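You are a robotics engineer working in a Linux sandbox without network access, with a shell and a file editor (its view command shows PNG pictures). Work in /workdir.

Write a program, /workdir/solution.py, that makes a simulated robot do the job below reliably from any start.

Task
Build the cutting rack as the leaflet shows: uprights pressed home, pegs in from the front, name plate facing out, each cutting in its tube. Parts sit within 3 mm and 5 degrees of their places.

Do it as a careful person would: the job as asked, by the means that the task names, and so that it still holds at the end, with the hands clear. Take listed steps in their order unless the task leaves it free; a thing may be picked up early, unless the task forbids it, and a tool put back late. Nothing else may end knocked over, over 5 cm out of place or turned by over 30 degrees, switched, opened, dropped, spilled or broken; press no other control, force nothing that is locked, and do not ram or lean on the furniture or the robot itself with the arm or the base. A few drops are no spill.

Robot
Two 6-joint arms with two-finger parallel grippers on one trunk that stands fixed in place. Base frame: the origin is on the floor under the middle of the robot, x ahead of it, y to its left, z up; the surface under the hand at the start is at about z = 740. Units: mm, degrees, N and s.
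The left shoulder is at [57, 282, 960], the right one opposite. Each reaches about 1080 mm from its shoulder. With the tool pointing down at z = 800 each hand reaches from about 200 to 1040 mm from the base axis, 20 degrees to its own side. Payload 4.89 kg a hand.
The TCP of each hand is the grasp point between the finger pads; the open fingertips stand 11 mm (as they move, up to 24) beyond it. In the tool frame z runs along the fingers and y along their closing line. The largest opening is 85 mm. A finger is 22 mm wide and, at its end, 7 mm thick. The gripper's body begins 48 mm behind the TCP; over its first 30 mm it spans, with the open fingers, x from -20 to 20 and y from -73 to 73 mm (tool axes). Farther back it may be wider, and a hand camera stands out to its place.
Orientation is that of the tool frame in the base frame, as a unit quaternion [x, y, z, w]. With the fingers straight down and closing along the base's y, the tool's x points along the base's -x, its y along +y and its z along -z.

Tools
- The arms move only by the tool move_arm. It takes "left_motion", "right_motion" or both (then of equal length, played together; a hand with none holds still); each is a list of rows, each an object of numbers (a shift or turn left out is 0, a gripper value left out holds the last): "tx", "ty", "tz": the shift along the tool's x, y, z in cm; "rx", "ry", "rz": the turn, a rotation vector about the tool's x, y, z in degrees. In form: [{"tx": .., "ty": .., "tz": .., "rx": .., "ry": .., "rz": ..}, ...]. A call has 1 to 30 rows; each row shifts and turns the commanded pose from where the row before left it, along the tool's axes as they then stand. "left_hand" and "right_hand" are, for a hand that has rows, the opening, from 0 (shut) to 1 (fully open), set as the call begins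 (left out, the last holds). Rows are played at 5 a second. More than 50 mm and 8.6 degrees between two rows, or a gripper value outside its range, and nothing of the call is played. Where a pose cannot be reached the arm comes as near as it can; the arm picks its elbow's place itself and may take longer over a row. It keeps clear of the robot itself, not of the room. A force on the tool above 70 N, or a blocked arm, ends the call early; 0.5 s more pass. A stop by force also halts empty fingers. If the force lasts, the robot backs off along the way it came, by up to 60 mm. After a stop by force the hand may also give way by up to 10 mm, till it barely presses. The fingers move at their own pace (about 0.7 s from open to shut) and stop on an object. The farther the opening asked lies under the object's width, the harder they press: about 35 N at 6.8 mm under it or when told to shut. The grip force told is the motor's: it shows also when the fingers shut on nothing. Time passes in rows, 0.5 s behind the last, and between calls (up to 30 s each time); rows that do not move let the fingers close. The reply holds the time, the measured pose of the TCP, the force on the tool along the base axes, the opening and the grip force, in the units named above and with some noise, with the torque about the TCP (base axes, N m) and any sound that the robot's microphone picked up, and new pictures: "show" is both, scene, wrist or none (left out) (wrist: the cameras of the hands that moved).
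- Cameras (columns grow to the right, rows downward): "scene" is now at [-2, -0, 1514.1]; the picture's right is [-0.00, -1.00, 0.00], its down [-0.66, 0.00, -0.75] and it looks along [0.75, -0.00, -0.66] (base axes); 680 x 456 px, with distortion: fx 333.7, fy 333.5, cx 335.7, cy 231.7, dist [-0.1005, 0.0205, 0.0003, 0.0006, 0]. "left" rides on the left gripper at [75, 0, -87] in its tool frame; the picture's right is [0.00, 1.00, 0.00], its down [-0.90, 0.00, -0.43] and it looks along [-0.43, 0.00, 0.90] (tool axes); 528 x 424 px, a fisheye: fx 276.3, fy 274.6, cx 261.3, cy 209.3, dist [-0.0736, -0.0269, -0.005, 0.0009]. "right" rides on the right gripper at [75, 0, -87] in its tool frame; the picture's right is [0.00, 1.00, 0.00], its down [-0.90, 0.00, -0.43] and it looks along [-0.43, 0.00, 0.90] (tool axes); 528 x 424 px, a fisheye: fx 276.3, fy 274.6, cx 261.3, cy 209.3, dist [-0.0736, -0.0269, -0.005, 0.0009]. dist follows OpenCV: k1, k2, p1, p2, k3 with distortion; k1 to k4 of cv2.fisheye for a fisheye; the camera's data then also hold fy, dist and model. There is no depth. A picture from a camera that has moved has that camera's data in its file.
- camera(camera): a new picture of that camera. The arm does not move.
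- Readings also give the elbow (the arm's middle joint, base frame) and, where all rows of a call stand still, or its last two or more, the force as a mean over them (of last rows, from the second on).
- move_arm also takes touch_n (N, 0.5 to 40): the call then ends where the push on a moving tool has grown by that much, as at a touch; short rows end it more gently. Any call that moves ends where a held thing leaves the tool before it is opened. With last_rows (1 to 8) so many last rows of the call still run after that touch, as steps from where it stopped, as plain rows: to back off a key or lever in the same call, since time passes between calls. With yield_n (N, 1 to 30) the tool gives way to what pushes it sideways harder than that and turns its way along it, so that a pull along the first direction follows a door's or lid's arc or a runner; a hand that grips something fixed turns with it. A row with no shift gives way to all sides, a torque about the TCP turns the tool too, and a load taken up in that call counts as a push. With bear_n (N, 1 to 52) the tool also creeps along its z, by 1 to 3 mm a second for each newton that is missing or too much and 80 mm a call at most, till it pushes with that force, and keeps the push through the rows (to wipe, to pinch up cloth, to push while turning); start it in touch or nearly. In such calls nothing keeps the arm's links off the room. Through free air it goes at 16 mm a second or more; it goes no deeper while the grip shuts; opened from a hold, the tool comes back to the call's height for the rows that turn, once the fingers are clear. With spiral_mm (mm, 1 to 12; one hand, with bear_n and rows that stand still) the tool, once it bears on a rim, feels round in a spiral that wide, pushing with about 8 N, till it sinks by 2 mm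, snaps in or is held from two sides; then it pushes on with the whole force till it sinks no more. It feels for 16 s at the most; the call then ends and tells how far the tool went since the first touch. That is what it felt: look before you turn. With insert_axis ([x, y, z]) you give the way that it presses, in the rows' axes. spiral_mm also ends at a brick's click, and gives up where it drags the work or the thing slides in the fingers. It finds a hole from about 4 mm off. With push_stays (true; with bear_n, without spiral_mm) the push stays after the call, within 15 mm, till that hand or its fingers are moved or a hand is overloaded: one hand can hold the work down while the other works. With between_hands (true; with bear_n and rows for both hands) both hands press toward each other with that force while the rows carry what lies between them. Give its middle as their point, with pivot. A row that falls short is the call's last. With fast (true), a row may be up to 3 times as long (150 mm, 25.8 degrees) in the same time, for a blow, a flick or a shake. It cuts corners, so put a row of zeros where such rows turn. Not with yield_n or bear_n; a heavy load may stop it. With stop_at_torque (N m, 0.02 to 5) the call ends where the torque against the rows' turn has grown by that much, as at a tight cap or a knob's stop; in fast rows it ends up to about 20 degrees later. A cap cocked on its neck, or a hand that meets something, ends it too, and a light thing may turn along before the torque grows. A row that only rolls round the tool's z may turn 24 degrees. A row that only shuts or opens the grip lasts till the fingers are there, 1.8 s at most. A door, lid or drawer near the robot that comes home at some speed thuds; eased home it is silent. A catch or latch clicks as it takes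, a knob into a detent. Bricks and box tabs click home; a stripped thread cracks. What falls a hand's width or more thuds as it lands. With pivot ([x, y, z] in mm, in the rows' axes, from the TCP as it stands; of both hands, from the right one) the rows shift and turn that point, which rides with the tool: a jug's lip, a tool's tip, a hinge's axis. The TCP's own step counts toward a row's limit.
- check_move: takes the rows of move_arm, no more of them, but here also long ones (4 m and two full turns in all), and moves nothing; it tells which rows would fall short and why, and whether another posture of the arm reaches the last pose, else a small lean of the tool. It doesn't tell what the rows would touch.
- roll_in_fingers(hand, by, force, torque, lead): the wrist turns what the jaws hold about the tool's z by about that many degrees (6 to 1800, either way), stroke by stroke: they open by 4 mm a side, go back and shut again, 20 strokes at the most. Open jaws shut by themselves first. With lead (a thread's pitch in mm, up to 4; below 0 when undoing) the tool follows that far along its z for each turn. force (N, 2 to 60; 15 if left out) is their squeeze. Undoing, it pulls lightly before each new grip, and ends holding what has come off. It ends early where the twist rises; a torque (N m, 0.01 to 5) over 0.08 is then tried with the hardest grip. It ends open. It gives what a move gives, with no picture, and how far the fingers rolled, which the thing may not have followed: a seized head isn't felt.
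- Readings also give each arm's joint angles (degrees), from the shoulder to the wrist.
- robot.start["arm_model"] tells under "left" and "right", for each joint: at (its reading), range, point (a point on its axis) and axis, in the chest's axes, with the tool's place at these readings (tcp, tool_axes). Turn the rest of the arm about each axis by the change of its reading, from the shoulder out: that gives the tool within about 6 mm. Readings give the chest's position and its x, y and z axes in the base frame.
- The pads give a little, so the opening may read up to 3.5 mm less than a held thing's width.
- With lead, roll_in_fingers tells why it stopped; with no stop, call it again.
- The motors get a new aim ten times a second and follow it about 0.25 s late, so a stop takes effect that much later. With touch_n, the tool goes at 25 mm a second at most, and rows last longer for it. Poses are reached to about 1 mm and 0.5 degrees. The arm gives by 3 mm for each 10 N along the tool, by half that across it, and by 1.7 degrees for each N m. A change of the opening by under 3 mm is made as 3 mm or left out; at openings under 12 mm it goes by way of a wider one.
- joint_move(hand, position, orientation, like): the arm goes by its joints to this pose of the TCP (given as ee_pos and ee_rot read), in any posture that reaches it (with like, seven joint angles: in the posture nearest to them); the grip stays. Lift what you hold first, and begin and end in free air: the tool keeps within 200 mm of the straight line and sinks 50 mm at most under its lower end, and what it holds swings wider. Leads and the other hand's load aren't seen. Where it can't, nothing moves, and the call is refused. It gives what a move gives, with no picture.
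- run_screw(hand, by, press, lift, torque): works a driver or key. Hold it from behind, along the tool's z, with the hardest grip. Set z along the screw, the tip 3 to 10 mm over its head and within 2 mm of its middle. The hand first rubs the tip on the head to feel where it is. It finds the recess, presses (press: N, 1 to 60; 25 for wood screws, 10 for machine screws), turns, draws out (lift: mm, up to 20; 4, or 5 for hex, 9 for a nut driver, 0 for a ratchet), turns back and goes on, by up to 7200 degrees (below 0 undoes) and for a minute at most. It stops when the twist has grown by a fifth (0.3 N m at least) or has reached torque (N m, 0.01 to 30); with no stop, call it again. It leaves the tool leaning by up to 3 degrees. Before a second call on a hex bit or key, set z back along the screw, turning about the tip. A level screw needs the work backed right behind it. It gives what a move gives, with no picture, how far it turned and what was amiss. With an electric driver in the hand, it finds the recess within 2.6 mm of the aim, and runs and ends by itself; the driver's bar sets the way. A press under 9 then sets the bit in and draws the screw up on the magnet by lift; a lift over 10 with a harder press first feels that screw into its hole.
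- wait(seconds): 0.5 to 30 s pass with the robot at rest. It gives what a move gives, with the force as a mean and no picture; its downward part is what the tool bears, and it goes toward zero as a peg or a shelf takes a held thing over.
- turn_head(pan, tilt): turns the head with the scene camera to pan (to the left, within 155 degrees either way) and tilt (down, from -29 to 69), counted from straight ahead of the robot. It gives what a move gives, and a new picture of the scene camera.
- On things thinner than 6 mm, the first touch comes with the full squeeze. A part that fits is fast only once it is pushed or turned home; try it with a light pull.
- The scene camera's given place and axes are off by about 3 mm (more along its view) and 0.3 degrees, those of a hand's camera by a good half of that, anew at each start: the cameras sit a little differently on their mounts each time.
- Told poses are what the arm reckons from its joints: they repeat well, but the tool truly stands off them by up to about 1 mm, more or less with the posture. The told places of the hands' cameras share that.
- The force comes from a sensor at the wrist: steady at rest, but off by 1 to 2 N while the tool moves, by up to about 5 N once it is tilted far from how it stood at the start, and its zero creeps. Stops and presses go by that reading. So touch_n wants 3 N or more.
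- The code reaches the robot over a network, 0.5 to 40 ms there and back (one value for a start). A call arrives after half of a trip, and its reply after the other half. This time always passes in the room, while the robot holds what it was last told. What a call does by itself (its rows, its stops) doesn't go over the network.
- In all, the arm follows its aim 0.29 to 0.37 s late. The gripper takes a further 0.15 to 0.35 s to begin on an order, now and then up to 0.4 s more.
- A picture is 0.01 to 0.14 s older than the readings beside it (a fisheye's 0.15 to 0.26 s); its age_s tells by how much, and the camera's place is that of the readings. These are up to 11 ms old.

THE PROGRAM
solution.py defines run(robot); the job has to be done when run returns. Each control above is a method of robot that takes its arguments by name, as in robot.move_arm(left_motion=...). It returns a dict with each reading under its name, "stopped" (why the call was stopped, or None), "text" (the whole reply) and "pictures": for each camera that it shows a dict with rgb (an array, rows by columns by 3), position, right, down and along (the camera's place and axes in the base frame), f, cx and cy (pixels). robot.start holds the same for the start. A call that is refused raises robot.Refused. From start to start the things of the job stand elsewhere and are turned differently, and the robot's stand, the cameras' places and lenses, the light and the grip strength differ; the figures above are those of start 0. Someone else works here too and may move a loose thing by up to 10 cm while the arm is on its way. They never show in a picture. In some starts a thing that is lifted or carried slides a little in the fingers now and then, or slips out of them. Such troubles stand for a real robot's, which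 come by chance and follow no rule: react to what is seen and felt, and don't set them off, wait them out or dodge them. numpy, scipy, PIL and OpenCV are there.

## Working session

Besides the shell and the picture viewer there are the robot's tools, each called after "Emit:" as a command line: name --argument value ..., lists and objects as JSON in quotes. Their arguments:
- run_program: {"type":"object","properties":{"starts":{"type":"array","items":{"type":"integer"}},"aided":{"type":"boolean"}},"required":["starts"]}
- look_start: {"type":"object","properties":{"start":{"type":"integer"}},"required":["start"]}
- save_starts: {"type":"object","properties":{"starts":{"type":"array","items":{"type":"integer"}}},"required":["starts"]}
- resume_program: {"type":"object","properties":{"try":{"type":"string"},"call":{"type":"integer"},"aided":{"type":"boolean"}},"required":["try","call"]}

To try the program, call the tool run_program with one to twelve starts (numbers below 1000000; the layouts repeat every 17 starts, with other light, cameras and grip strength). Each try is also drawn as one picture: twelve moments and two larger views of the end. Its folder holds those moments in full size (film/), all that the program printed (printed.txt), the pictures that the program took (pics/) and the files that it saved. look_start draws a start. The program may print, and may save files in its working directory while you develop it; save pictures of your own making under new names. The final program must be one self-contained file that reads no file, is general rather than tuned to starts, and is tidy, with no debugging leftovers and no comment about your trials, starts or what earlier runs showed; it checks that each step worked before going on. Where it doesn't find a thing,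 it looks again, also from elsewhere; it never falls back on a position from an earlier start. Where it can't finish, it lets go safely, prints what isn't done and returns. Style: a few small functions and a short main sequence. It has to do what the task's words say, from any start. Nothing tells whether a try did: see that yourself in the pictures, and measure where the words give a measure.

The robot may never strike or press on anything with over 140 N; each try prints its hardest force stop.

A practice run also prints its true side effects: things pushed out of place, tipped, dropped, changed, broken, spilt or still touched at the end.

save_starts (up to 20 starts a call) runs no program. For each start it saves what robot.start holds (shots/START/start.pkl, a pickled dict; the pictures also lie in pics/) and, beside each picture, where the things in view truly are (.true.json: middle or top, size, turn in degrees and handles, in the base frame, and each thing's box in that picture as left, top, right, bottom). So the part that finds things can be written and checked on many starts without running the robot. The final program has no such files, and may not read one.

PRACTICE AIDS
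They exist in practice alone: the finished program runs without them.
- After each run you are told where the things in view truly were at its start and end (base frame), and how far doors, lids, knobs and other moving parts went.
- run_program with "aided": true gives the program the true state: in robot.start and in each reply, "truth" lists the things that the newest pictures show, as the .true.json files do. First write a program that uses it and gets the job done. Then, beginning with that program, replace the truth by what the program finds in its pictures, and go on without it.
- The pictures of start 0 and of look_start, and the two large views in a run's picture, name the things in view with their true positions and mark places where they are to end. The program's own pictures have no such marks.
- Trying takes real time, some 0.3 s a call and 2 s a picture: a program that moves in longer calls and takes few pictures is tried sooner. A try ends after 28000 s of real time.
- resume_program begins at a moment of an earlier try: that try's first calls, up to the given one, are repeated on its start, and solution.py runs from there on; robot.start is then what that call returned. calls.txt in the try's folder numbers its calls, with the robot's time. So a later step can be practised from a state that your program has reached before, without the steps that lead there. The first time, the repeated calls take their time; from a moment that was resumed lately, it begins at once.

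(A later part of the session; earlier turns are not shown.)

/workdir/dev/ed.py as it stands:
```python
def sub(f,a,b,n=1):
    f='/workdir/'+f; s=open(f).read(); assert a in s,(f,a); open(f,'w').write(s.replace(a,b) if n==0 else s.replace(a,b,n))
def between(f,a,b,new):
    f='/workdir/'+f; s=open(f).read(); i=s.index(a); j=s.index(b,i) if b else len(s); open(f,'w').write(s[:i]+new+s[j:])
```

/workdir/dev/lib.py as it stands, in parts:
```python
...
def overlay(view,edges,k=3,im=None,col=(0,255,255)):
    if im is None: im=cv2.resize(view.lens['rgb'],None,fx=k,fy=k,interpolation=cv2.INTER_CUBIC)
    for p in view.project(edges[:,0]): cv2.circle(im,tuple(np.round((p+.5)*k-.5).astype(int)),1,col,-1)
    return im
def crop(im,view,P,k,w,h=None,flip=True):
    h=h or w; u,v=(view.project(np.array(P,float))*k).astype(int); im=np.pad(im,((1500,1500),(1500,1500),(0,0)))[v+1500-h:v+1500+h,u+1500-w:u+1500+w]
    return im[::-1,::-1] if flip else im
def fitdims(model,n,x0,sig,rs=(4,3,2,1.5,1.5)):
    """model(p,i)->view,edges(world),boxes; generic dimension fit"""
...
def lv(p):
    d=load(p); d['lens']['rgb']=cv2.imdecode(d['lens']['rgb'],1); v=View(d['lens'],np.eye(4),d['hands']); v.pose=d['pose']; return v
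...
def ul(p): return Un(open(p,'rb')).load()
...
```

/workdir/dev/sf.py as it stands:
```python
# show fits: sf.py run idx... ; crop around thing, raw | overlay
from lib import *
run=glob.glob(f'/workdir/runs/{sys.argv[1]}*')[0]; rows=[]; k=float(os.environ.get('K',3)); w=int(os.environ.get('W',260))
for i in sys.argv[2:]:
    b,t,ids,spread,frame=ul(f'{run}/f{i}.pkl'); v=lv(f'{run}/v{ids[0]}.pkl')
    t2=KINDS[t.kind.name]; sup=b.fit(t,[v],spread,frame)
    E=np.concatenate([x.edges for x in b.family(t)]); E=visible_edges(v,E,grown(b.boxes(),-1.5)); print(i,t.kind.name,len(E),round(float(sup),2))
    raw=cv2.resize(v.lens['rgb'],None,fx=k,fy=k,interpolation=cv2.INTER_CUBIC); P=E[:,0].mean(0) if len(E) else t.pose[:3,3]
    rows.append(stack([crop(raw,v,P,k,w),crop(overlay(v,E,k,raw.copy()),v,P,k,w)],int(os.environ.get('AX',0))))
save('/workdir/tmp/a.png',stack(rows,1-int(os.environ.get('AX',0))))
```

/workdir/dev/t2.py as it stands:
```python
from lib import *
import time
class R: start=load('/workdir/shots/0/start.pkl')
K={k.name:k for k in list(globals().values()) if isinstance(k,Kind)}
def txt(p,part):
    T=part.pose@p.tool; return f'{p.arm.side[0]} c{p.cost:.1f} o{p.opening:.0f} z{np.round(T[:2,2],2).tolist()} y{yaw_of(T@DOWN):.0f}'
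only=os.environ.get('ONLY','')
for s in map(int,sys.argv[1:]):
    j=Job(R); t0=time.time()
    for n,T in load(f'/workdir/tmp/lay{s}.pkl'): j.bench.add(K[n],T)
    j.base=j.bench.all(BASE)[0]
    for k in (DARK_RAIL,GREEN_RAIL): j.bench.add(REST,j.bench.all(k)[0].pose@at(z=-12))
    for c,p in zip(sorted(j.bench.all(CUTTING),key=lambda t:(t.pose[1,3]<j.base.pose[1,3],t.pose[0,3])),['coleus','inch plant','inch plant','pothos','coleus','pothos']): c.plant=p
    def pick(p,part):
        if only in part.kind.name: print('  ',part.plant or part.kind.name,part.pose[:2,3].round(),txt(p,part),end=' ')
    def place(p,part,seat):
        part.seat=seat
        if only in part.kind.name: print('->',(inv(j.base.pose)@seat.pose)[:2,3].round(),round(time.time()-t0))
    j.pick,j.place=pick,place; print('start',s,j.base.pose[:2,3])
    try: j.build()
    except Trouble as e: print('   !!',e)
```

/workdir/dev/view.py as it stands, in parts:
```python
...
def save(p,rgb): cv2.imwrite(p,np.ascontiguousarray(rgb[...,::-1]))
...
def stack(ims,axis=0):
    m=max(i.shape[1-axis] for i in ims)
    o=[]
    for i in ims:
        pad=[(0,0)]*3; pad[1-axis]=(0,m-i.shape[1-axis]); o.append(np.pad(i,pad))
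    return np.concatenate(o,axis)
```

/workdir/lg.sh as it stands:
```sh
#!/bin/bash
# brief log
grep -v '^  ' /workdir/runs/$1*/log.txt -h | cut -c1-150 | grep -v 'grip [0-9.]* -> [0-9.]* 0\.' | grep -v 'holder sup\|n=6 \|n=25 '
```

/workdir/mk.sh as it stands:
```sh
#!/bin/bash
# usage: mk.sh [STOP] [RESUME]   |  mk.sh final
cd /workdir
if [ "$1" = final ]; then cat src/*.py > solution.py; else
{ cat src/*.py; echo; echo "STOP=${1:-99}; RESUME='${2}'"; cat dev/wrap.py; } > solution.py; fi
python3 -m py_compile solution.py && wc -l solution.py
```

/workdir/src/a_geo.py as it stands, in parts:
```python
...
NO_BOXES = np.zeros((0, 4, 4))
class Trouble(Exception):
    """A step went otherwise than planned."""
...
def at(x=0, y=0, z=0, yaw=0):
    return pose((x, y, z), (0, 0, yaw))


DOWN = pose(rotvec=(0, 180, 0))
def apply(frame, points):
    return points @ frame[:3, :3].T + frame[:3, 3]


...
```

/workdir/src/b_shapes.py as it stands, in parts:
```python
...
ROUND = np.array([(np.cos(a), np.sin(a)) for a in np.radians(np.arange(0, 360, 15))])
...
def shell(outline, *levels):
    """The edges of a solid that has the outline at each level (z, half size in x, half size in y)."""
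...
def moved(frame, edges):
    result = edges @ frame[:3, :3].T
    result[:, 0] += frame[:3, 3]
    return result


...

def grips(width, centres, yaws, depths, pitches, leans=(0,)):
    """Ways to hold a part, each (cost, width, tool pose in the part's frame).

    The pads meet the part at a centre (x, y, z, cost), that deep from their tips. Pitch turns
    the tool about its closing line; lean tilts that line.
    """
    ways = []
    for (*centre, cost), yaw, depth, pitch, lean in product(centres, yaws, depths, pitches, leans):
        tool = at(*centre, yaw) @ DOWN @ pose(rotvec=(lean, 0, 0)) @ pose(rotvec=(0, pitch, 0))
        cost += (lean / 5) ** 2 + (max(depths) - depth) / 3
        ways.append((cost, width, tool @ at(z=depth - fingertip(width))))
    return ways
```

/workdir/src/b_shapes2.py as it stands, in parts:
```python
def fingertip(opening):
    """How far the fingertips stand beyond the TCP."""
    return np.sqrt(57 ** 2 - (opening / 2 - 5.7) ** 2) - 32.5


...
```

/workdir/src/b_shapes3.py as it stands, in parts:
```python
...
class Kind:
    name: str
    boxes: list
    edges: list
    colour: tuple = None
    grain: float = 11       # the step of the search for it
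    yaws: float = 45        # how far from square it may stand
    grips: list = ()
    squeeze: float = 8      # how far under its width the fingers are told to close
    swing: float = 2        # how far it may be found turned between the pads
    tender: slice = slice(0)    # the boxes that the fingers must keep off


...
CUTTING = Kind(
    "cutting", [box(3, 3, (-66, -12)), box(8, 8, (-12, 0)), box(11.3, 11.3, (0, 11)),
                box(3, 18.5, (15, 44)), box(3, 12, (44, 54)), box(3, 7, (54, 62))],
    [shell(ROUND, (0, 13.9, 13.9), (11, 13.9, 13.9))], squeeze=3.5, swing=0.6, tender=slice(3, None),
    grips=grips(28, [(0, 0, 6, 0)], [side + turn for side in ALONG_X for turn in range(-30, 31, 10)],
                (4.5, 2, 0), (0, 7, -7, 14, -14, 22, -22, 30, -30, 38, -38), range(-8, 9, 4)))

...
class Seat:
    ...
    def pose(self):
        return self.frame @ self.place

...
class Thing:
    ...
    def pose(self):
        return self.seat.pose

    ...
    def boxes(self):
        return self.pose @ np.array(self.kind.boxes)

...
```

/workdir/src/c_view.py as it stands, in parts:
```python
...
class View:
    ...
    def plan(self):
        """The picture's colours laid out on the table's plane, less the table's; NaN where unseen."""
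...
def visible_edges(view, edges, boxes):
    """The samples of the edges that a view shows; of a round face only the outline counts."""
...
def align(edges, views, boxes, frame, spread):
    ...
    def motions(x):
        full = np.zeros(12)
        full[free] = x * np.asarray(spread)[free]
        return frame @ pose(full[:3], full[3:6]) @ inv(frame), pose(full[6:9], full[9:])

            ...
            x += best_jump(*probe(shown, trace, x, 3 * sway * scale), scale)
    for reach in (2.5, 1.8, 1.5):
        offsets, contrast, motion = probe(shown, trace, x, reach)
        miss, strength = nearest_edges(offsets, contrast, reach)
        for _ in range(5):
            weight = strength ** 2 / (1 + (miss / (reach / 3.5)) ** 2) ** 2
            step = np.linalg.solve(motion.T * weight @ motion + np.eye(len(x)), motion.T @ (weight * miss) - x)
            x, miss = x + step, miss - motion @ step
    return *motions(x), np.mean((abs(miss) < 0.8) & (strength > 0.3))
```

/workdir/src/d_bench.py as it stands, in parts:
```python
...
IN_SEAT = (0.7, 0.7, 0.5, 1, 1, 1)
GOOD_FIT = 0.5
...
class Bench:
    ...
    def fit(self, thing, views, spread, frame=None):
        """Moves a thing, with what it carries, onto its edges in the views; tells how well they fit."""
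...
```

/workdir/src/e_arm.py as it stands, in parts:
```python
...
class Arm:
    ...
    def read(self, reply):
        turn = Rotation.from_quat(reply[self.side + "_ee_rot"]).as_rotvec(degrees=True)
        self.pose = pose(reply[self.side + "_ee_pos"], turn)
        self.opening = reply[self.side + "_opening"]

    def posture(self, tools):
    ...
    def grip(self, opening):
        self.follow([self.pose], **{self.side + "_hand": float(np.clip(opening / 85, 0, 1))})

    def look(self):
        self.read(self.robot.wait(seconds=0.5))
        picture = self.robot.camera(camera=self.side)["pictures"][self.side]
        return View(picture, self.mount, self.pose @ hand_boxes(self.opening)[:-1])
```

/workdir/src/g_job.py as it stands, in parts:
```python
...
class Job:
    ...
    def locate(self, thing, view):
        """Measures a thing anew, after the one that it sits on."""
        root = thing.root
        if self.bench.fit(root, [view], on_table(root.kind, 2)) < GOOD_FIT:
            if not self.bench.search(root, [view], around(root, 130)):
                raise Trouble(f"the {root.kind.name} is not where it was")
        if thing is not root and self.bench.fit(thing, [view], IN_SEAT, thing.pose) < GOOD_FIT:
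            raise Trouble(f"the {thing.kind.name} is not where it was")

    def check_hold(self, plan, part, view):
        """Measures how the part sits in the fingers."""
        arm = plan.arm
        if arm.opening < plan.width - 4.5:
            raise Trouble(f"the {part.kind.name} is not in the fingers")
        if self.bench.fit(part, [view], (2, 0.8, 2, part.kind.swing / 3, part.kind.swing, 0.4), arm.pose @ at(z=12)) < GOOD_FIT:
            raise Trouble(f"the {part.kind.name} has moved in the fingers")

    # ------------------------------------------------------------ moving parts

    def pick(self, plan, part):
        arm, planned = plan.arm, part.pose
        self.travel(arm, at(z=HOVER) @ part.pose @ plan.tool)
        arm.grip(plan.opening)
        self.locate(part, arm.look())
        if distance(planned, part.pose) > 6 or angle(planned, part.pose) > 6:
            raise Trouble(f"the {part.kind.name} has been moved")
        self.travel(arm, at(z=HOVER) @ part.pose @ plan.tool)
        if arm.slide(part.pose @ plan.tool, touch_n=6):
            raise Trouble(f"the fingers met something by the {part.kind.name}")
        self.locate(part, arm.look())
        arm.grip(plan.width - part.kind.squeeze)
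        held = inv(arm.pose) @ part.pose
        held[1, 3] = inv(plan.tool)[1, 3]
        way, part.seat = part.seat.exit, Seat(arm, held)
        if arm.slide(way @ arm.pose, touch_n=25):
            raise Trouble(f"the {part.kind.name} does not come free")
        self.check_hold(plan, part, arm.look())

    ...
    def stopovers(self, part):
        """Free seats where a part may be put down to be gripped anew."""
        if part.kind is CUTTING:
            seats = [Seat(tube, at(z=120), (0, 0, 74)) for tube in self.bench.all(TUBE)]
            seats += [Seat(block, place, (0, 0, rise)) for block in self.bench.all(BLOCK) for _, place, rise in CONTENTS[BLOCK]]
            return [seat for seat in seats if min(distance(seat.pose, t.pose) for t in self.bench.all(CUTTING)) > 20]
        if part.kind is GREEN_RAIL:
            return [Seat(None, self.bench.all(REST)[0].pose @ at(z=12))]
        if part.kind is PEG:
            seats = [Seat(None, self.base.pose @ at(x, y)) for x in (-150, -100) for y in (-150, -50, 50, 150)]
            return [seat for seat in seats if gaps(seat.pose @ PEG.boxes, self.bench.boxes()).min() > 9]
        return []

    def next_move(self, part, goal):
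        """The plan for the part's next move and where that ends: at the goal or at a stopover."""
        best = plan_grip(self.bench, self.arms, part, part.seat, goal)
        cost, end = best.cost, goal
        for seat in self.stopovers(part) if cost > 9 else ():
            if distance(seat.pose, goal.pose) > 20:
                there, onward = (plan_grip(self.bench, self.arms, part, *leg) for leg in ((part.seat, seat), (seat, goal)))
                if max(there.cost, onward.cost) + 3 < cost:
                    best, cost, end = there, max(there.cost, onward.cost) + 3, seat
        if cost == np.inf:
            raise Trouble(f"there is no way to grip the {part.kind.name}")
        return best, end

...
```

View /workdir/tmp/a.png

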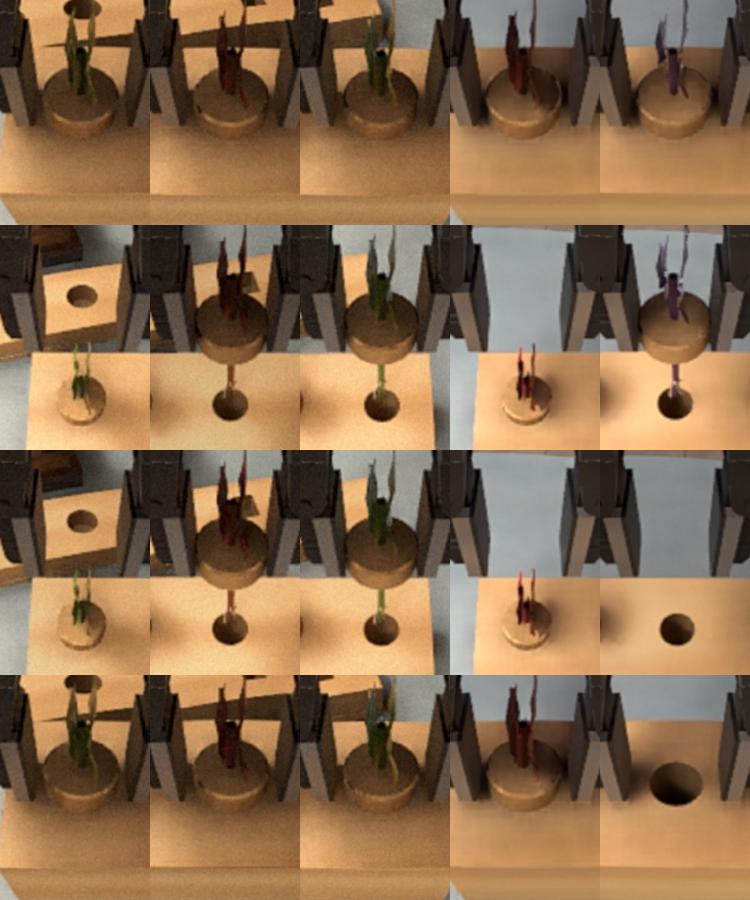

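```bash
cd /workdir/dev && python3 - <<'E'
from ed import *
b='src/b_shapes.py'
between(b,"def grips(",None,'''def grips(width, centres, yaws, depths, pitches, leans=(0,), shift=0):
    """Ways to hold a part, each (cost, width, tool pose in the part's frame).

    The pads meet the part at a centre (x, y, z, cost), that deep from their tips. Pitch turns
    the tool about its closing line, lean tilts that line, and a pitched pad meets the part
    nearer to its lower corner by `shift` for each degree.
    """
    ways = []
    for (*centre, cost), yaw, depth, pitch, lean in product(centres, yaws, depths, pitches, leans):
        tool = at(*centre, yaw) @ DOWN @ pose(rotvec=(lean, 0, 0)) @ pose(rotvec=(0, pitch, 0))
        cost += (lean / 5) ** 2 + (max(depths) - depth) / 3
        ways.append((cost, width, tool @ at(shift * pitch, 0, depth - fingertip(width))))
    return ways
''')
k='src/b_shapes3.py'
sub(k,"    squeeze: float = 8      # how far under its width the fingers are told to close\n","")
sub(k,"squeeze=3.5, ","")
sub(k,"(4.5, 2, 0), (0, 7, -7, 14, -14, 22, -22, 30, -30, 38, -38), range(-8, 9, 4)))","(4.5, 3.5, 2.5), range(-42, 43, 7), (0, 4, -4), shift=0.18))")
e='src/e_arm.py'
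sub(e,'''        self.opening = reply[self.side + "_opening"]
''','''        self.opening, self.grip_force = reply[self.side + "_opening"], reply[self.side + "_grip_force"]

    def settle(self):
        self.read(self.robot.wait(seconds=0.5))
        return self
''')
sub(e,"        self.read(self.robot.wait(seconds=0.5))\n        picture","        self.settle()\n        picture")
sub(e,"    def look(self):",'''    def clasp(self, width):
        """Shuts the fingers on a soft thing only until they just bear on it."""
        for opening in width - np.arange(1.7, 4, 0.7):
            self.grip(opening)
            if np.mean([self.settle().grip_force for _ in range(3)]) > 0.35:
                return
            self.grip(opening + 4)

    def look(self):''')
g='src/g_job.py'
sub(g,"        arm.grip(plan.width - part.kind.squeeze)\n","        if part.kind is CUTTING:\n            arm.clasp(plan.width)\n        else:\n            arm.grip(plan.width - 8)\n")
sub(g,"if cost > 9 else ()","if cost > 11 else ()")
sub(g,"max(there.cost, onward.cost) + 3","max(there.cost, onward.cost) + 5",0)
E
export OMP_NUM_THREADS=1 OPENBLAS_NUM_THREADS=1; ONLY=cut python3 t2.py 0 6 8
```

```text
start 0 [846.56  56.39]
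   pothos [ 818. -329.] r c4.6 o42 z[0.07, -0.02] y73 -> [  5. -78.] 1
   pothos [848. -22.] l c4.4 o42 z[0.03, -0.24] y-83 -> [  5. 130.] 2
   coleus [ 875. -346.] r c7.9 o42 z[0.22, 0.29] y53 -> [ 5. 26.] 2
   pothos [ 933. -364.] r c5.3 o42 z[0.11, 0.22] y63 -> [  5. -26.] 2
   inch plant [956. 452.] l c8.3 o35 z[0.06, -0.23] y-74 -> [  5. -78.] 2
   coleus [897. 447.] l c7.9 o42 z[0.1, -0.22] y-64 -> [   5. -130.] 2
   inch plant [1016.  458.] l c14.9 o42 z[0.27, -0.38] y-54 -> [ 91. 401.] 3
   inch plant [956. 452.] l c4.6 o42 z[0.07, 0.01] y-84 -> [ 5. 78.] 3
start 6 [875.36  95.77]
   pothos [ 794. -254.] r c6.0 o42 z[0.09, 0.1] y78 -> [   5. -130.] 1
   pothos [879. -34.] l c6.8 o42 z[0.06, -0.35] y-81 -> [  5. 130.] 1
   coleus [ 852. -267.] r c6.1 o42 z[0.09, 0.1] y78 -> [   5. -130.] 2
   coleus [879. -34.] l c6.8 o42 z[0.06, -0.35] y-81 -> [ 5. 26.] 2
   pothos [ 911. -281.] r c9.4 o42 z[0.19, 0.3] y57 -> [  5. -26.] 2
   inch plant [928. 499.] l c9.8 o35 z[-0.05, -0.24] y79 -> [  5. -78.] 3
   coleus [872. 521.] l c9.5 o42 z[-0.07, -0.35] y79 -> [   5. -130.] 3
   inch plant [984. 477.] l c6.3 o42 z[0.13, 0.21] y59 -> [ 5. 78.] 3
start 8 [865.88 -14.24]
   coleus [842. 362.] l c6.4 o42 z[0.2, -0.14] y-35 -> [ 5. 26.] 2
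   coleus [872.  12.] r c5.4 o42 z[0.08, 0.35] y78 -> [   5. -130.] 2
   pothos [ 878. -355.] r c10.9 o42 z[0.24, 0.4] y59 -> [  5. 130.] 3
   inch plant [891. 397.] l c10.1 o42 z[0.38, -0.27] y-35 -> [  5. -78.] 3
   coleus [ 937. -367.] r c6.8 o42 z[0.13, 0.21] y59 -> [ 5. 26.] 3
   pothos [ 996. -378.] r c9.4 o42 z[0.19, 0.31] y59 -> [  26. -340.] 4
   pothos [ 878. -355.] r c4.9 o42 z[0.04, 0.11] y69 -> [  5. -26.] 4
   inch plant [940. 431.] l c4.5 o42 z[0.09, -0.09] y-45 -> [ 5. 78.] 4
```

```bash
cd /workdir && ./mk.sh 99 /workdir/runs/013_start0/ck13.pkl
```

```text
1090 solution.py
```

Emit:
resume_program --try "013_start0" --call 363

```text
start 0: the program ran to its end; ended at 701 s after 49 calls; force stops 0; side effects: rack shoot is still touched; picture: runs/017_start0/film.png
truly, at the start (base frame, mm): rack base middle [846.0, 56.0, 756.0], turned -93.0 degrees; locking peg middle [785.0, 388.0, 749.0], turned -108.0 degrees; locking peg middle [818.0, 463.0, 749.0], turned -63.0 degrees; dark rail middle [720.0, 54.0, 756.0], turned -93.0 degrees; green rail middle [988.0, 46.0, 756.0], turned -90.0 degrees; rooting tube middle [752.0, 315.0, 808.0], turned -90.0 degrees; pothos cutting middle [818.0, -329.0, 812.0], turned -107.0 degrees; rooting tube middle [807.0, 315.0, 808.0], turned -90.0 degrees; inch plant cutting middle [1016.0, 458.0, 812.0], turned -85.0 degrees; rooting tube middle [862.0, 316.0, 808.0], turned -90.0 degrees; coleus cutting middle [897.0, 447.0, 812.0], turned -85.0 degrees; rooting tube middle [745.0, -208.0, 808.0], turned -94.0 degrees; pothos cutting middle [933.0, -364.0, 812.0], turned -107.0 degrees; rooting tube middle [800.0, -212.0, 808.0], turned -94.0 degrees; inch plant cutting middle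 [956.0, 452.0, 812.0], turned -85.0 degrees; rooting tube middle [854.0, -216.0, 808.0], turned -94.0 degrees
truly, at the end (base frame, mm): rack base middle [846.0, 56.0, 756.0], turned -93.0 degrees; locking peg middle [857.0, 231.0, 851.0], turned -92.0 degrees; locking peg middle [841.0, -119.0, 851.0], turned -92.0 degrees; dark rail middle [851.0, 55.0, 793.0], turned -92.0 degrees; green rail middle [851.0, 55.0, 838.0], turned -93.0 degrees; rooting tube middle [852.0, 81.0, 807.0], turned -93.0 degrees; pothos cutting middle [858.0, 188.0, 940.0], turned -93.0 degrees; rooting tube middle [854.0, 133.0, 807.0], turned -92.0 degrees; inch plant cutting middle [1016.0, 458.0, 812.0], turned -85.0 degrees; rooting tube middle [857.0, 185.0, 807.0], turned -92.0 degrees; coleus cutting middle [897.0, 447.0, 812.0], turned -85.0 degrees; rooting tube middle [846.0, -74.0, 807.0], turned -92.0 degrees; pothos cutting middle [933.0, -364.0, 812.0], turned -107.0 degrees; rooting tube middle [848.0, -23.0, 807.0], turned -92.0 degrees; inch plant cutting middle [956.0, 452.0, 812.0], turned -85.0 degrees; rooting tube middle [850.0, 30.0, 807.0], turned -92.0 degrees
<run_path>.Trouble: the cutting has moved in the fingers
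```

```bash
cd /workdir && ./lg.sh 017 | grep -v 'base sup\|block sup' | sed 's/^\[\([0-9]*\)|[0-9]*\] */\1 /' | cut -c1-125
```

```text
363 === STEP 13 cutting (resume call 363) real 0
363 PICK cutting pothos [ 818.6 -328.8  815. ] right cost 4.8 w 28 o 42 at [-1.5 -0.  27.3] z [0.07, -0.02, -1.0] yaw 73 spar
367 fit1 v367 cutting sup 0.69 d -0.1 -0.0 -0.0 / 0.07 -0.03 -0.00
371 fit3 v371 cutting sup 0.86 d -0.1 -0.1 -0.0 / 0.03 -0.06 -0.00
378 fit4 v378 cutting HELD sup 0.68 d -0.1 0.2 0.5 / -0.00 -0.00 -0.00
378 PLACE cutting [848.8 -21.3 867. ]
381 fit5 v381 cutting HELD sup 0.58 d 0.1 -0.1 0.0 / 0.00 -0.01 0.00
381 fit7 v381 tube sup 0.98 d -0.0 -0.1 -0.0 / 0.22 -0.11 0.00
384 r move touch_n=5 err [-0.4  0.4 -0.7] 0.2deg F [-0.5, -0.4, 1.8] 26.8 
388 fit9 v388 cutting sup 0.71 d -0.0 -0.0 -0.0 / 0.07 -0.05 -0.00
388 PICK cutting pothos [848.4 -22.  867. ] left cost 4.6 w 28 o 42 at [-0.4  2.5 26.4] z [0.03, -0.24, -0.97] yaw -83 spare 
393 fit11 v393 cutting sup 0.81 d 0.1 0.1 -0.0 / -0.12 0.06 -0.00
397 fit13 v397 cutting sup 0.69 d 0.4 -0.0 0.1 / -0.10 0.14 0.00
403 l grip 25.6 -> 24.4 2.1 F [0.0, -1.3, 1.3] 
409 fit14 v409 cutting HELD sup 0.55 d -0.7 -0.0 -0.4 / 0.00 -0.00 -0.00
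409 PLACE cutting [857.9 186.3 869.6]
412 fit15 v412 cutting HELD sup 0.38 d 0.0 0.0 0.0 / -0.00 0.00 -0.00
412 TROUBLE in check_hold : the cutting has moved in the fingers
412 Traceback (most recent call last):
<run_path>.Trouble: the cutting has moved in the fingers

412 END real 88
```

```bash
cd /workdir && grep 'grip 2\|grip 3' runs/017_start0/log.txt | cut -c1-100; cd dev; W=150 K=4 python3 sf.py 017 4 5 13 14 15
```

```text
[372|637]   r grip 26.3 -> 27.2 0.9 F [0.3, 0.0, 0.6] 
[398|683]   l grip 26.3 -> 26.8 0.3 F [0.1, -1.2, 0.9] 
[402|688]   l grip 30.3 -> 30.0 0.0 F [0.3, -1.5, 1.1] 
[403|689]   l grip 25.6 -> 24.4 2.1 F [0.0, -1.3, 1.3] 
4 cutting 31 0.68
5 cutting 31 0.58
13 cutting 36 0.69
14 cutting 21 0.55
15 cutting 21 0.38
```

View /workdir/tmp/a.png

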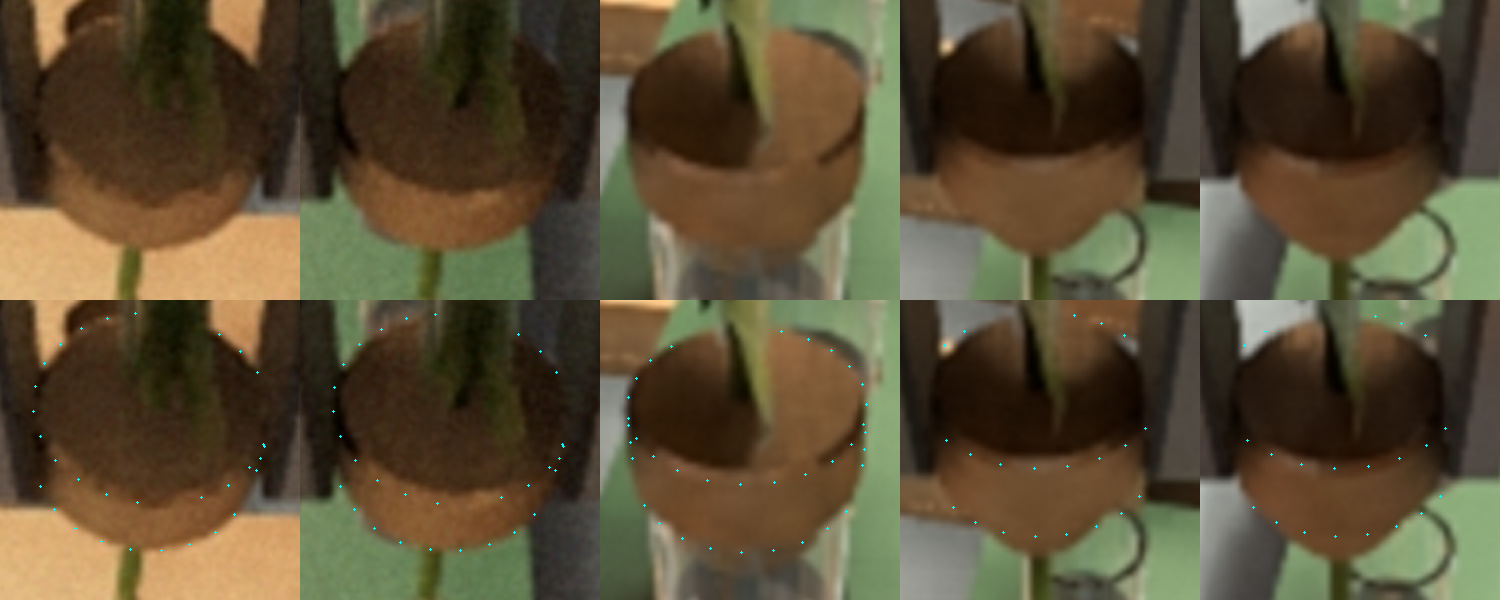

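```bash
cd /workdir/dev && cat > m4.py <<'E'
from lib import *
data=[]
for run,idx in (('015',(1,3,5,7,9,11,13,15,17,19)),('017',(1,3,4,5,9,11,13))):
    run=glob.glob(f'/workdir/runs/{run}*')[0]
    for i in idx:
        b,t,ids,spread,frame=ul(f'{run}/f{i}.pkl'); v=lv(f'{run}/v{ids[0]}.pkl'); b.fit(t,[v],spread,frame); data.append((v,t.pose,b.boxes(),b,t,spread,frame))
print([d[4].kind.name for d in data][:3])
def model(p,i):
    v,T,B=data[i][:3]; r0,r1,r2,h0,h1,h2=p
    E=shell(ROUND,(h0,r0,r0),(h1,r1,r1),(h2,r2,r2))
    return v,moved(T,E),B
print(fitdims(model,len(data),(13.9,13.9,13,0,10,11),(.5,.5,.7,.7,.7,.7),rs=(2,1.5,1.5,1.2)))
ims=[]
for d in [data[i] for i in (1,3,7,9,8,16)]:
    v,T=d[:2]; k=6 if norm(v.eye-T[:3,3])<150 else 9; raw=cv2.resize(v.lens['rgb'],None,fx=k,fy=k,interpolation=cv2.INTER_CUBIC)
    ims.append(crop(overlay(v,visible_edges(v,d[4].edges,NO_BOXES),k,raw),v,apply(T,np.array([0,0,6])),k,230,200))
save('/workdir/tmp/a.png',stack([stack(ims[:3],1),stack(ims[3:],1)]))
E
python3 m4.py
```

```text
['cutting', 'cutting', 'cutting']
support 0.75 856
[13.8  13.99 13.13  0.44 10.72 12.29]
```

View /workdir/tmp/a.png

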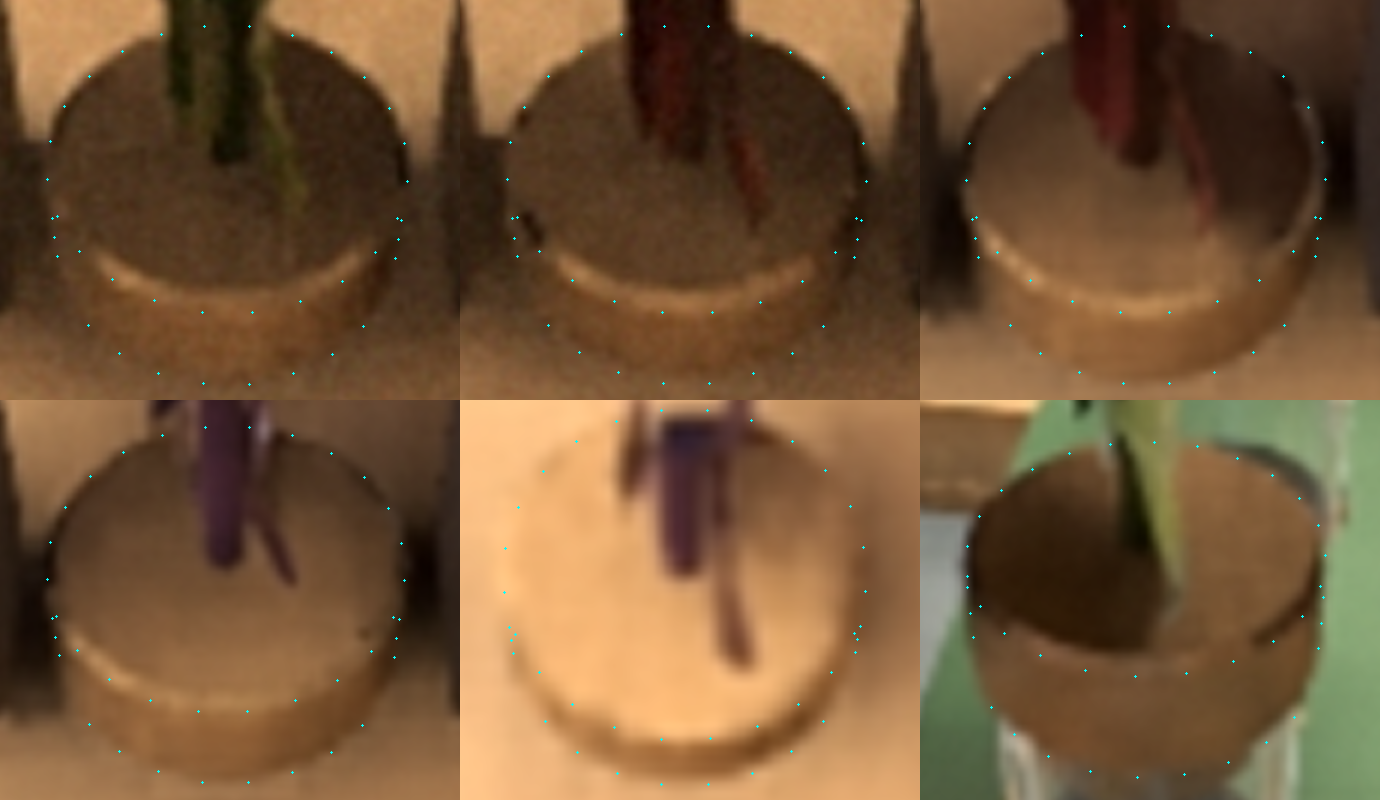

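```bash
cd /workdir/dev && python3 - <<'E'
from ed import *
k='src/b_shapes3.py'
sub(k,"[shell(ROUND, (0, 13.9, 13.9), (11, 13.9, 13.9))]","[shell(ROUND, (0, 13.5, 13.8), (11.6, 13.3, 13.6))]")
c='src/c_view.py'
sub(c,"    return *motions(x), np.mean((abs(miss) < 0.8) & (strength > 0.3))",
"""    pixels_per_mm = np.concatenate([view.lens["f"] / norm(seen[:, 0] - view.eye, axis=1) for view, seen in shown])
    return *motions(x), np.mean((abs(miss) < np.maximum(0.8, 0.55 * pixels_per_mm)) & (strength > 0.3))""")
g='src/g_job.py'
between(g,"        if thing is not root and","    def check_hold",'''        return thing is root or self.bench.fit(thing, [view], IN_SEAT, thing.pose) > GOOD_FIT

''')
between(g,"        if self.bench.fit(part, [view], (2, 0.8","    # ------------------------------------------------------------ moving parts",'''        swing, pads = part.kind.swing, arm.pose @ at(z=12)
        spreads = [(2, 0.8, 2, swing / 3, swing, 0.4), (5, 0.8, 5, swing / 3, 3 * swing, 0.4)]
        if not any(self.bench.fit(part, [view], spread, pads) > GOOD_FIT for spread in spreads):
            raise Trouble(f"the {part.kind.name} has moved in the fingers")

''')
E
W=150 K=4 python3 sf.py 017 1 3 4 5 9 11 13 14 15; cd ..; ./mk.sh
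```

```text
1 cutting 34 0.62
3 cutting 36 0.86
4 cutting 36 0.83
5 cutting 36 0.68
9 cutting 34 0.68
11 cutting 36 0.72
13 cutting 36 0.69
14 cutting 24 0.75
15 cutting 24 0.67
1092 solution.py
```

Emit:
run_program --starts '[1,2,3,4,5,6]'

```text
start 1: the program ran to its end; ended at 988 s after 563 calls; force stops 0; side effects: none; picture: runs/018_start1/film.png
truly, at the start (base frame, mm): rack base middle [811.0, 62.0, 756.0], turned -95.0 degrees; locking peg middle [744.0, 402.0, 749.0], turned 42.0 degrees; locking peg middle [656.0, 381.0, 749.0], turned -87.0 degrees; dark rail middle [705.0, 62.0, 756.0], turned -90.0 degrees; green rail middle [977.0, 16.0, 756.0], turned -94.0 degrees; rooting tube middle [654.0, 314.0, 808.0], turned -89.0 degrees; pothos cutting middle [751.0, -376.0, 812.0], turned -70.0 degrees; rooting tube middle [709.0, 315.0, 808.0], turned -89.0 degrees; inch plant cutting middle [947.0, 463.0, 812.0], turned -70.0 degrees; rooting tube middle [764.0, 316.0, 808.0], turned -89.0 degrees; coleus cutting middle [834.0, 422.0, 812.0], turned -70.0 degrees; rooting tube middle [663.0, -206.0, 808.0], turned -94.0 degrees; pothos cutting middle [863.0, -334.0, 812.0], turned -70.0 degrees; rooting tube middle [718.0, -210.0, 808.0], turned -94.0 degrees; inch plant cutting middle [890.0, 442.0, 812.0], turned -70.0 degrees; rooting tube middle [773.0, -215.0, 808.0], turned -94.0 degrees
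truly, at the end (base frame, mm): rack base middle [811.0, 62.0, 756.0], turned -95.0 degrees; locking peg middle [829.0, 236.0, 851.0], turned -95.0 degrees; locking peg middle [798.0, -112.0, 851.0], turned -95.0 degrees; dark rail middle [816.0, 61.0, 793.0], turned -95.0 degrees; green rail middle [816.0, 61.0, 838.0], turned -95.0 degrees; rooting tube middle [818.0, 87.0, 807.0], turned -95.0 degrees; pothos cutting middle [827.0, 191.0, 864.0], turned -95.0 degrees; rooting tube middle [823.0, 139.0, 807.0], turned -95.0 degrees; inch plant cutting middle [824.0, 139.0, 864.0], turned -96.0 degrees; rooting tube middle [827.0, 191.0, 807.0], turned -95.0 degrees; coleus cutting middle [804.0, -67.0, 864.0], turned -95.0 degrees; rooting tube middle [804.0, -68.0, 807.0], turned -95.0 degrees; pothos cutting middle [814.0, 34.0, 864.0], turned -95.0 degrees; rooting tube middle [810.0, -16.0, 807.0], turned -95.0 degrees; inch plant cutting middle [809.0, -16.0, 864.0], turned -95.0 degrees; rooting tube middle [813.0, 35.0, 807.0], turned -95.0 degrees

start 2: the program ran to its end; ended at 326 s after 185 calls; force stops 0; side effects: none; picture: runs/018_start2/film.png
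truly, at the start (base frame, mm): rack base middle [852.0, 7.0, 756.0], turned -83.0 degrees; locking peg middle [698.0, 351.0, 749.0], turned -116.0 degrees; locking peg middle [806.0, 465.0, 749.0], turned -60.0 degrees; dark rail middle [728.0, 11.0, 756.0], turned -95.0 degrees; green rail middle [992.0, -19.0, 756.0], turned -89.0 degrees; rooting tube middle [708.0, 263.0, 808.0], turned -90.0 degrees; pothos cutting middle [809.0, -419.0, 812.0], turned -83.0 degrees; rooting tube middle [763.0, 264.0, 808.0], turned -90.0 degrees; inch plant cutting middle [979.0, 358.0, 812.0], turned -92.0 degrees; rooting tube middle [818.0, 264.0, 808.0], turned -90.0 degrees; coleus cutting middle [859.0, 362.0, 812.0], turned -92.0 degrees; rooting tube middle [716.0, -268.0, 808.0], turned -92.0 degrees; pothos cutting middle [928.0, -404.0, 812.0], turned -83.0 degrees; rooting tube middle [771.0, -270.0, 808.0], turned -92.0 degrees; inch plant cutting middle [919.0, 360.0, 812.0], turned -92.0 degrees; rooting tube middle [826.0, -272.0, 808.0], turned -92.0 degrees
truly, at the end (base frame, mm): rack base middle [852.0, 7.0, 756.0], turned -83.0 degrees; locking peg middle [834.0, 181.0, 851.0], turned -84.0 degrees; locking peg middle [885.0, 478.0, 749.0], turned -59.0 degrees; dark rail middle [857.0, 8.0, 793.0], turned -83.0 degrees; green rail middle [857.0, 7.0, 838.0], turned -83.0 degrees; rooting tube middle [708.0, 263.0, 808.0], turned -90.0 degrees; pothos cutting middle [809.0, -419.0, 812.0], turned -83.0 degrees; rooting tube middle [763.0, 264.0, 808.0], turned -90.0 degrees; inch plant cutting middle [979.0, 358.0, 812.0], turned -92.0 degrees; rooting tube middle [818.0, 264.0, 808.0], turned -90.0 degrees; coleus cutting middle [859.0, 362.0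, 812.0], turned -92.0 degrees; rooting tube middle [716.0, -268.0, 808.0], turned -92.0 degrees; pothos cutting middle [928.0, -404.0, 812.0], turned -83.0 degrees; rooting tube middle [771.0, -270.0, 808.0], turned -92.0 degrees; inch plant cutting middle [919.0, 360.0, 812.0], turned -92.0 degrees; rooting tube middle [826.0, -272.0, 808.0], turned -92.0 degrees
<run_path>.Trouble: the peg is not where it was

start 3: the program ran to its end; ended at 319 s after 185 calls; force stops 0; side effects: none; picture: runs/018_start3/film.png
truly, at the start (base frame, mm): rack base middle [770.0, 10.0, 756.0], turned -93.0 degrees; locking peg middle [605.0, 325.0, 749.0], turned 62.0 degrees; locking peg middle [602.0, 419.0, 749.0], turned -72.0 degrees; dark rail middle [659.0, 10.0, 756.0], turned -89.0 degrees; green rail middle [929.0, -6.0, 756.0], turned -96.0 degrees; rooting tube middle [681.0, 267.0, 808.0], turned -91.0 degrees; pothos cutting middle [820.0, -364.0, 812.0], turned -111.0 degrees; rooting tube middle [736.0, 267.0, 808.0], turned -91.0 degrees; inch plant cutting middle [841.0, 370.0, 812.0], turned -118.0 degrees; rooting tube middle [791.0, 266.0, 808.0], turned -91.0 degrees; coleus cutting middle [735.0, 426.0, 812.0], turned -118.0 degrees; rooting tube middle [616.0, -263.0, 808.0], turned -86.0 degrees; pothos cutting middle [933.0, -406.0, 812.0], turned -111.0 degrees; rooting tube middle [671.0, -259.0, 808.0], turned -86.0 degrees; inch plant cutting middle [788.0, 398.0, 812.0], turned -118.0 degrees; rooting tube middle [726.0, -256.0, 808.0], turned -86.0 degrees
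truly, at the end (base frame, mm): rack base middle [770.0, 10.0, 756.0], turned -93.0 degrees; locking peg middle [622.0, -132.0, 749.0], turned -92.0 degrees; locking peg middle [602.0, 419.0, 749.0], turned -72.0 degrees; dark rail middle [775.0, 9.0, 793.0], turned -93.0 degrees; green rail middle [775.0, 10.0, 838.0], turned -93.0 degrees; rooting tube middle [681.0, 267.0, 808.0], turned -91.0 degrees; pothos cutting middle [820.0, -364.0, 812.0], turned -111.0 degrees; rooting tube middle [791.0, 266.0, 808.0], turned -91.0 degrees; rooting tube middle [616.0, -263.0, 808.0], turned -86.0 degrees; pothos cutting middle [933.0, -406.0, 812.0], turned -111.0 degrees; rooting tube middle [671.0, -259.0, 808.0], turned -86.0 degrees; rooting tube middle [726.0, -256.0, 808.0], turned -86.0 degrees; coleus cutting middle [876.0, -385.0, 812.0], turned -111.0 degrees; name plate middle [701.0, -433.0, 767.0], turned -96.0 degrees; upright middle [783.0, 184.0, 808.0], turned -93.0 degrees; upright middle [767.0, -165.0, 808.0], turned -93.0 degrees
<run_path>.Trouble: the peg does not come free

start 4: the program ran to its end; ended at 444 s after 262 calls; force stops 0; side effects: rack tube is still touched; picture: runs/018_start4/film.png
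truly, at the start (base frame, mm): rack base middle [779.0, 85.0, 756.0], turned -90.0 degrees; locking peg middle [617.0, 441.0, 749.0], turned -91.0 degrees; locking peg middle [606.0, 504.0, 749.0], turned -37.0 degrees; dark rail middle [655.0, 90.0, 756.0], turned -91.0 degrees; green rail middle [882.0, 108.0, 756.0], turned -90.0 degrees; rooting tube middle [629.0, 357.0, 808.0], turned -88.0 degrees; pothos cutting middle [715.0, -334.0, 812.0], turned -58.0 degrees; rooting tube middle [684.0, 359.0, 808.0], turned -88.0 degrees; inch plant cutting middle [832.0, 533.0, 812.0], turned -70.0 degrees; rooting tube middle [739.0, 361.0, 808.0], turned -88.0 degrees; coleus cutting middle [719.0, 493.0, 812.0], turned -70.0 degrees; rooting tube middle [620.0, -164.0, 808.0], turned -91.0 degrees; pothos cutting middle [816.0, -270.0, 812.0], turned -58.0 degrees; rooting tube middle [675.0, -165.0, 808.0], turned -91.0 degrees; inch plant cutting middle [775.0, 513.0, 812.0], turned -70.0 degrees; rooting tube middle [730.0, -166.0, 808.0], turned -91.0 degrees
truly, at the end (base frame, mm): rack base middle [779.0, 85.0, 756.0], turned -90.0 degrees; locking peg middle [782.0, 261.0, 851.0], turned -90.0 degrees; locking peg middle [782.0, -89.0, 851.0], turned -90.0 degrees; dark rail middle [785.0, 85.0, 793.0], turned -90.0 degrees; green rail middle [784.0, 85.0, 838.0], turned -90.0 degrees; rooting tube middle [629.0, 357.0, 808.0], turned -88.0 degrees; pothos cutting middle [715.0, -334.0, 812.0], turned -58.0 degrees; rooting tube middle [784.0, 162.0, 896.0], turned -90.0 degrees; inch plant cutting middle [832.0, 533.0, 812.0], turned -70.0 degrees; rooting tube middle [784.0, 215.0, 807.0], turned -90.0 degrees; coleus cutting middle [719.0, 493.0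, 812.0], turned -70.0 degrees; rooting tube middle [620.0, -164.0, 808.0], turned -91.0 degrees; pothos cutting middle [816.0, -270.0, 812.0], turned -58.0 degrees; rooting tube middle [675.0, -165.0, 808.0], turned -91.0 degrees; inch plant cutting middle [775.0, 513.0, 812.0], turned -70.0 degrees; rooting tube middle [730.0, -166.0, 808.0], turned -91.0 degrees
<run_path>.Trouble: the tube does not go in

start 5: the program ran to its end; ended at 866 s after 511 calls; force stops 0; side effects: none; picture: runs/018_start5/film.png
truly, at the start (base frame, mm): rack base middle [771.0, 163.0, 756.0], turned -92.0 degrees; locking peg middle [621.0, 490.0, 749.0], turned -91.0 degrees; locking peg middle [597.0, 560.0, 749.0], turned -66.0 degrees; dark rail middle [672.0, 149.0, 756.0], turned -91.0 degrees; green rail middle [880.0, 150.0, 756.0], turned -90.0 degrees; rooting tube middle [615.0, 415.0, 808.0], turned -89.0 degrees; pothos cutting middle [789.0, -209.0, 812.0], turned -90.0 degrees; rooting tube middle [670.0, 416.0, 808.0], turned -89.0 degrees; inch plant cutting middle [818.0, 515.0, 812.0], turned -102.0 degrees; rooting tube middle [725.0, 418.0, 808.0], turned -89.0 degrees; coleus cutting middle [701.0, 541.0, 812.0], turned -102.0 degrees; rooting tube middle [617.0, -118.0, 808.0], turned -86.0 degrees; pothos cutting middle [909.0, -210.0, 812.0], turned -90.0 degrees; rooting tube middle [672.0, -114.0, 808.0], turned -86.0 degrees; inch plant cutting middle [760.0, 528.0, 812.0], turned -102.0 degrees; rooting tube middle [727.0, -110.0, 808.0], turned -86.0 degrees
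truly, at the end (base frame, mm): rack base middle [771.0, 163.0, 756.0], turned -92.0 degrees; locking peg middle [777.0, 337.0, 851.0], turned -91.0 degrees; locking peg middle [767.0, -13.0, 851.0], turned -93.0 degrees; dark rail middle [776.0, 162.0, 793.0], turned -92.0 degrees; green rail middle [776.0, 162.0, 838.0], turned -92.0 degrees; rooting tube middle [777.0, 188.0, 807.0], turned -93.0 degrees; pothos cutting middle [782.0, 293.0, 864.0], turned -93.0 degrees; rooting tube middle [780.0, 241.0, 807.0], turned -92.0 degrees; inch plant cutting middle [780.0, 241.0, 864.0], turned -93.0 degrees; rooting tube middle [782.0, 292.0, 807.0], turned -92.0 degrees; coleus cutting middle [771.0, 31.0, 864.0], turned -92.0 degrees; rooting tube middle [770.0, 32.0, 807.0], turned -92.0 degrees; pothos cutting middle [775.0, 136.0, 864.0], turned -92.0 degrees; rooting tube middle [772.0, 84.0, 807.0], turned -92.0 degrees; inch plant cutting middle [773.0, 83.0, 864.0], turned -92.0 degrees; rooting tube middle [775.0, 136.0, 807.0], turned -92.0 degrees

start 6: the program ran to its end; ended at 384 s after 216 calls; force stops 0; side effects: rack plate is still touched; picture: runs/018_start6/film.png
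truly, at the start (base frame, mm): rack base middle [875.0, 95.0, 756.0], turned -91.0 degrees; locking peg middle [697.0, 421.0, 749.0], turned -114.0 degrees; locking peg middle [745.0, 538.0, 749.0], turned -99.0 degrees; dark rail middle [739.0, 102.0, 756.0], turned -100.0 degrees; green rail middle [991.0, 91.0, 756.0], turned -89.0 degrees; rooting tube middle [798.0, 380.0, 808.0], turned -93.0 degrees; pothos cutting middle [794.0, -255.0, 812.0], turned -102.0 degrees; rooting tube middle [853.0, 377.0, 808.0], turned -93.0 degrees; inch plant cutting middle [984.0, 476.0, 812.0], turned -111.0 degrees; rooting tube middle [908.0, 375.0, 808.0], turned -93.0 degrees; coleus cutting middle [872.0, 520.0, 812.0], turned -111.0 degrees; rooting tube middle [730.0, -165.0, 808.0], turned -90.0 degrees; pothos cutting middle [911.0, -281.0, 812.0], turned -102.0 degrees; rooting tube middle [785.0, -165.0, 808.0], turned -90.0 degrees; inch plant cutting middle [928.0, 498.0, 812.0], turned -111.0 degrees; rooting tube middle [840.0, -165.0, 808.0], turned -90.0 degrees
truly, at the end (base frame, mm): rack base middle [882.0, 96.0, 756.0], turned -93.0 degrees; locking peg middle [714.0, 225.0, 747.0], turned -59.0 degrees; locking peg middle [877.0, -79.0, 851.0], turned -93.0 degrees; dark rail middle [888.0, 96.0, 793.0], turned -93.0 degrees; green rail middle [887.0, 96.0, 838.0], turned -93.0 degrees; rooting tube middle [798.0, 380.0, 808.0], turned -93.0 degrees; pothos cutting middle [794.0, -255.0, 812.0], turned -102.0 degrees; rooting tube middle [853.0, 377.0, 808.0], turned -93.0 degrees; inch plant cutting middle [984.0, 476.0, 812.0], turned -111.0 degrees; rooting tube middle [908.0, 375.0, 808.0], turned -93.0 degrees; coleus cutting middle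 [872.0, 520.0, 812.0], turned -111.0 degrees; rooting tube middle [730.0, -165.0, 808.0], turned -90.0 degrees; pothos cutting middle [911.0, -281.0, 812.0], turned -102.0 degrees; rooting tube middle [785.0, -165.0, 808.0], turned -90.0 degrees; inch plant cutting middle [928.0, 498.0, 812.0], turned -111.0 degrees; rooting tube middle [840.0, -165.0, 808.0], turned -90.0 degrees
<run_path>.Trouble: the name plate does not go in
```

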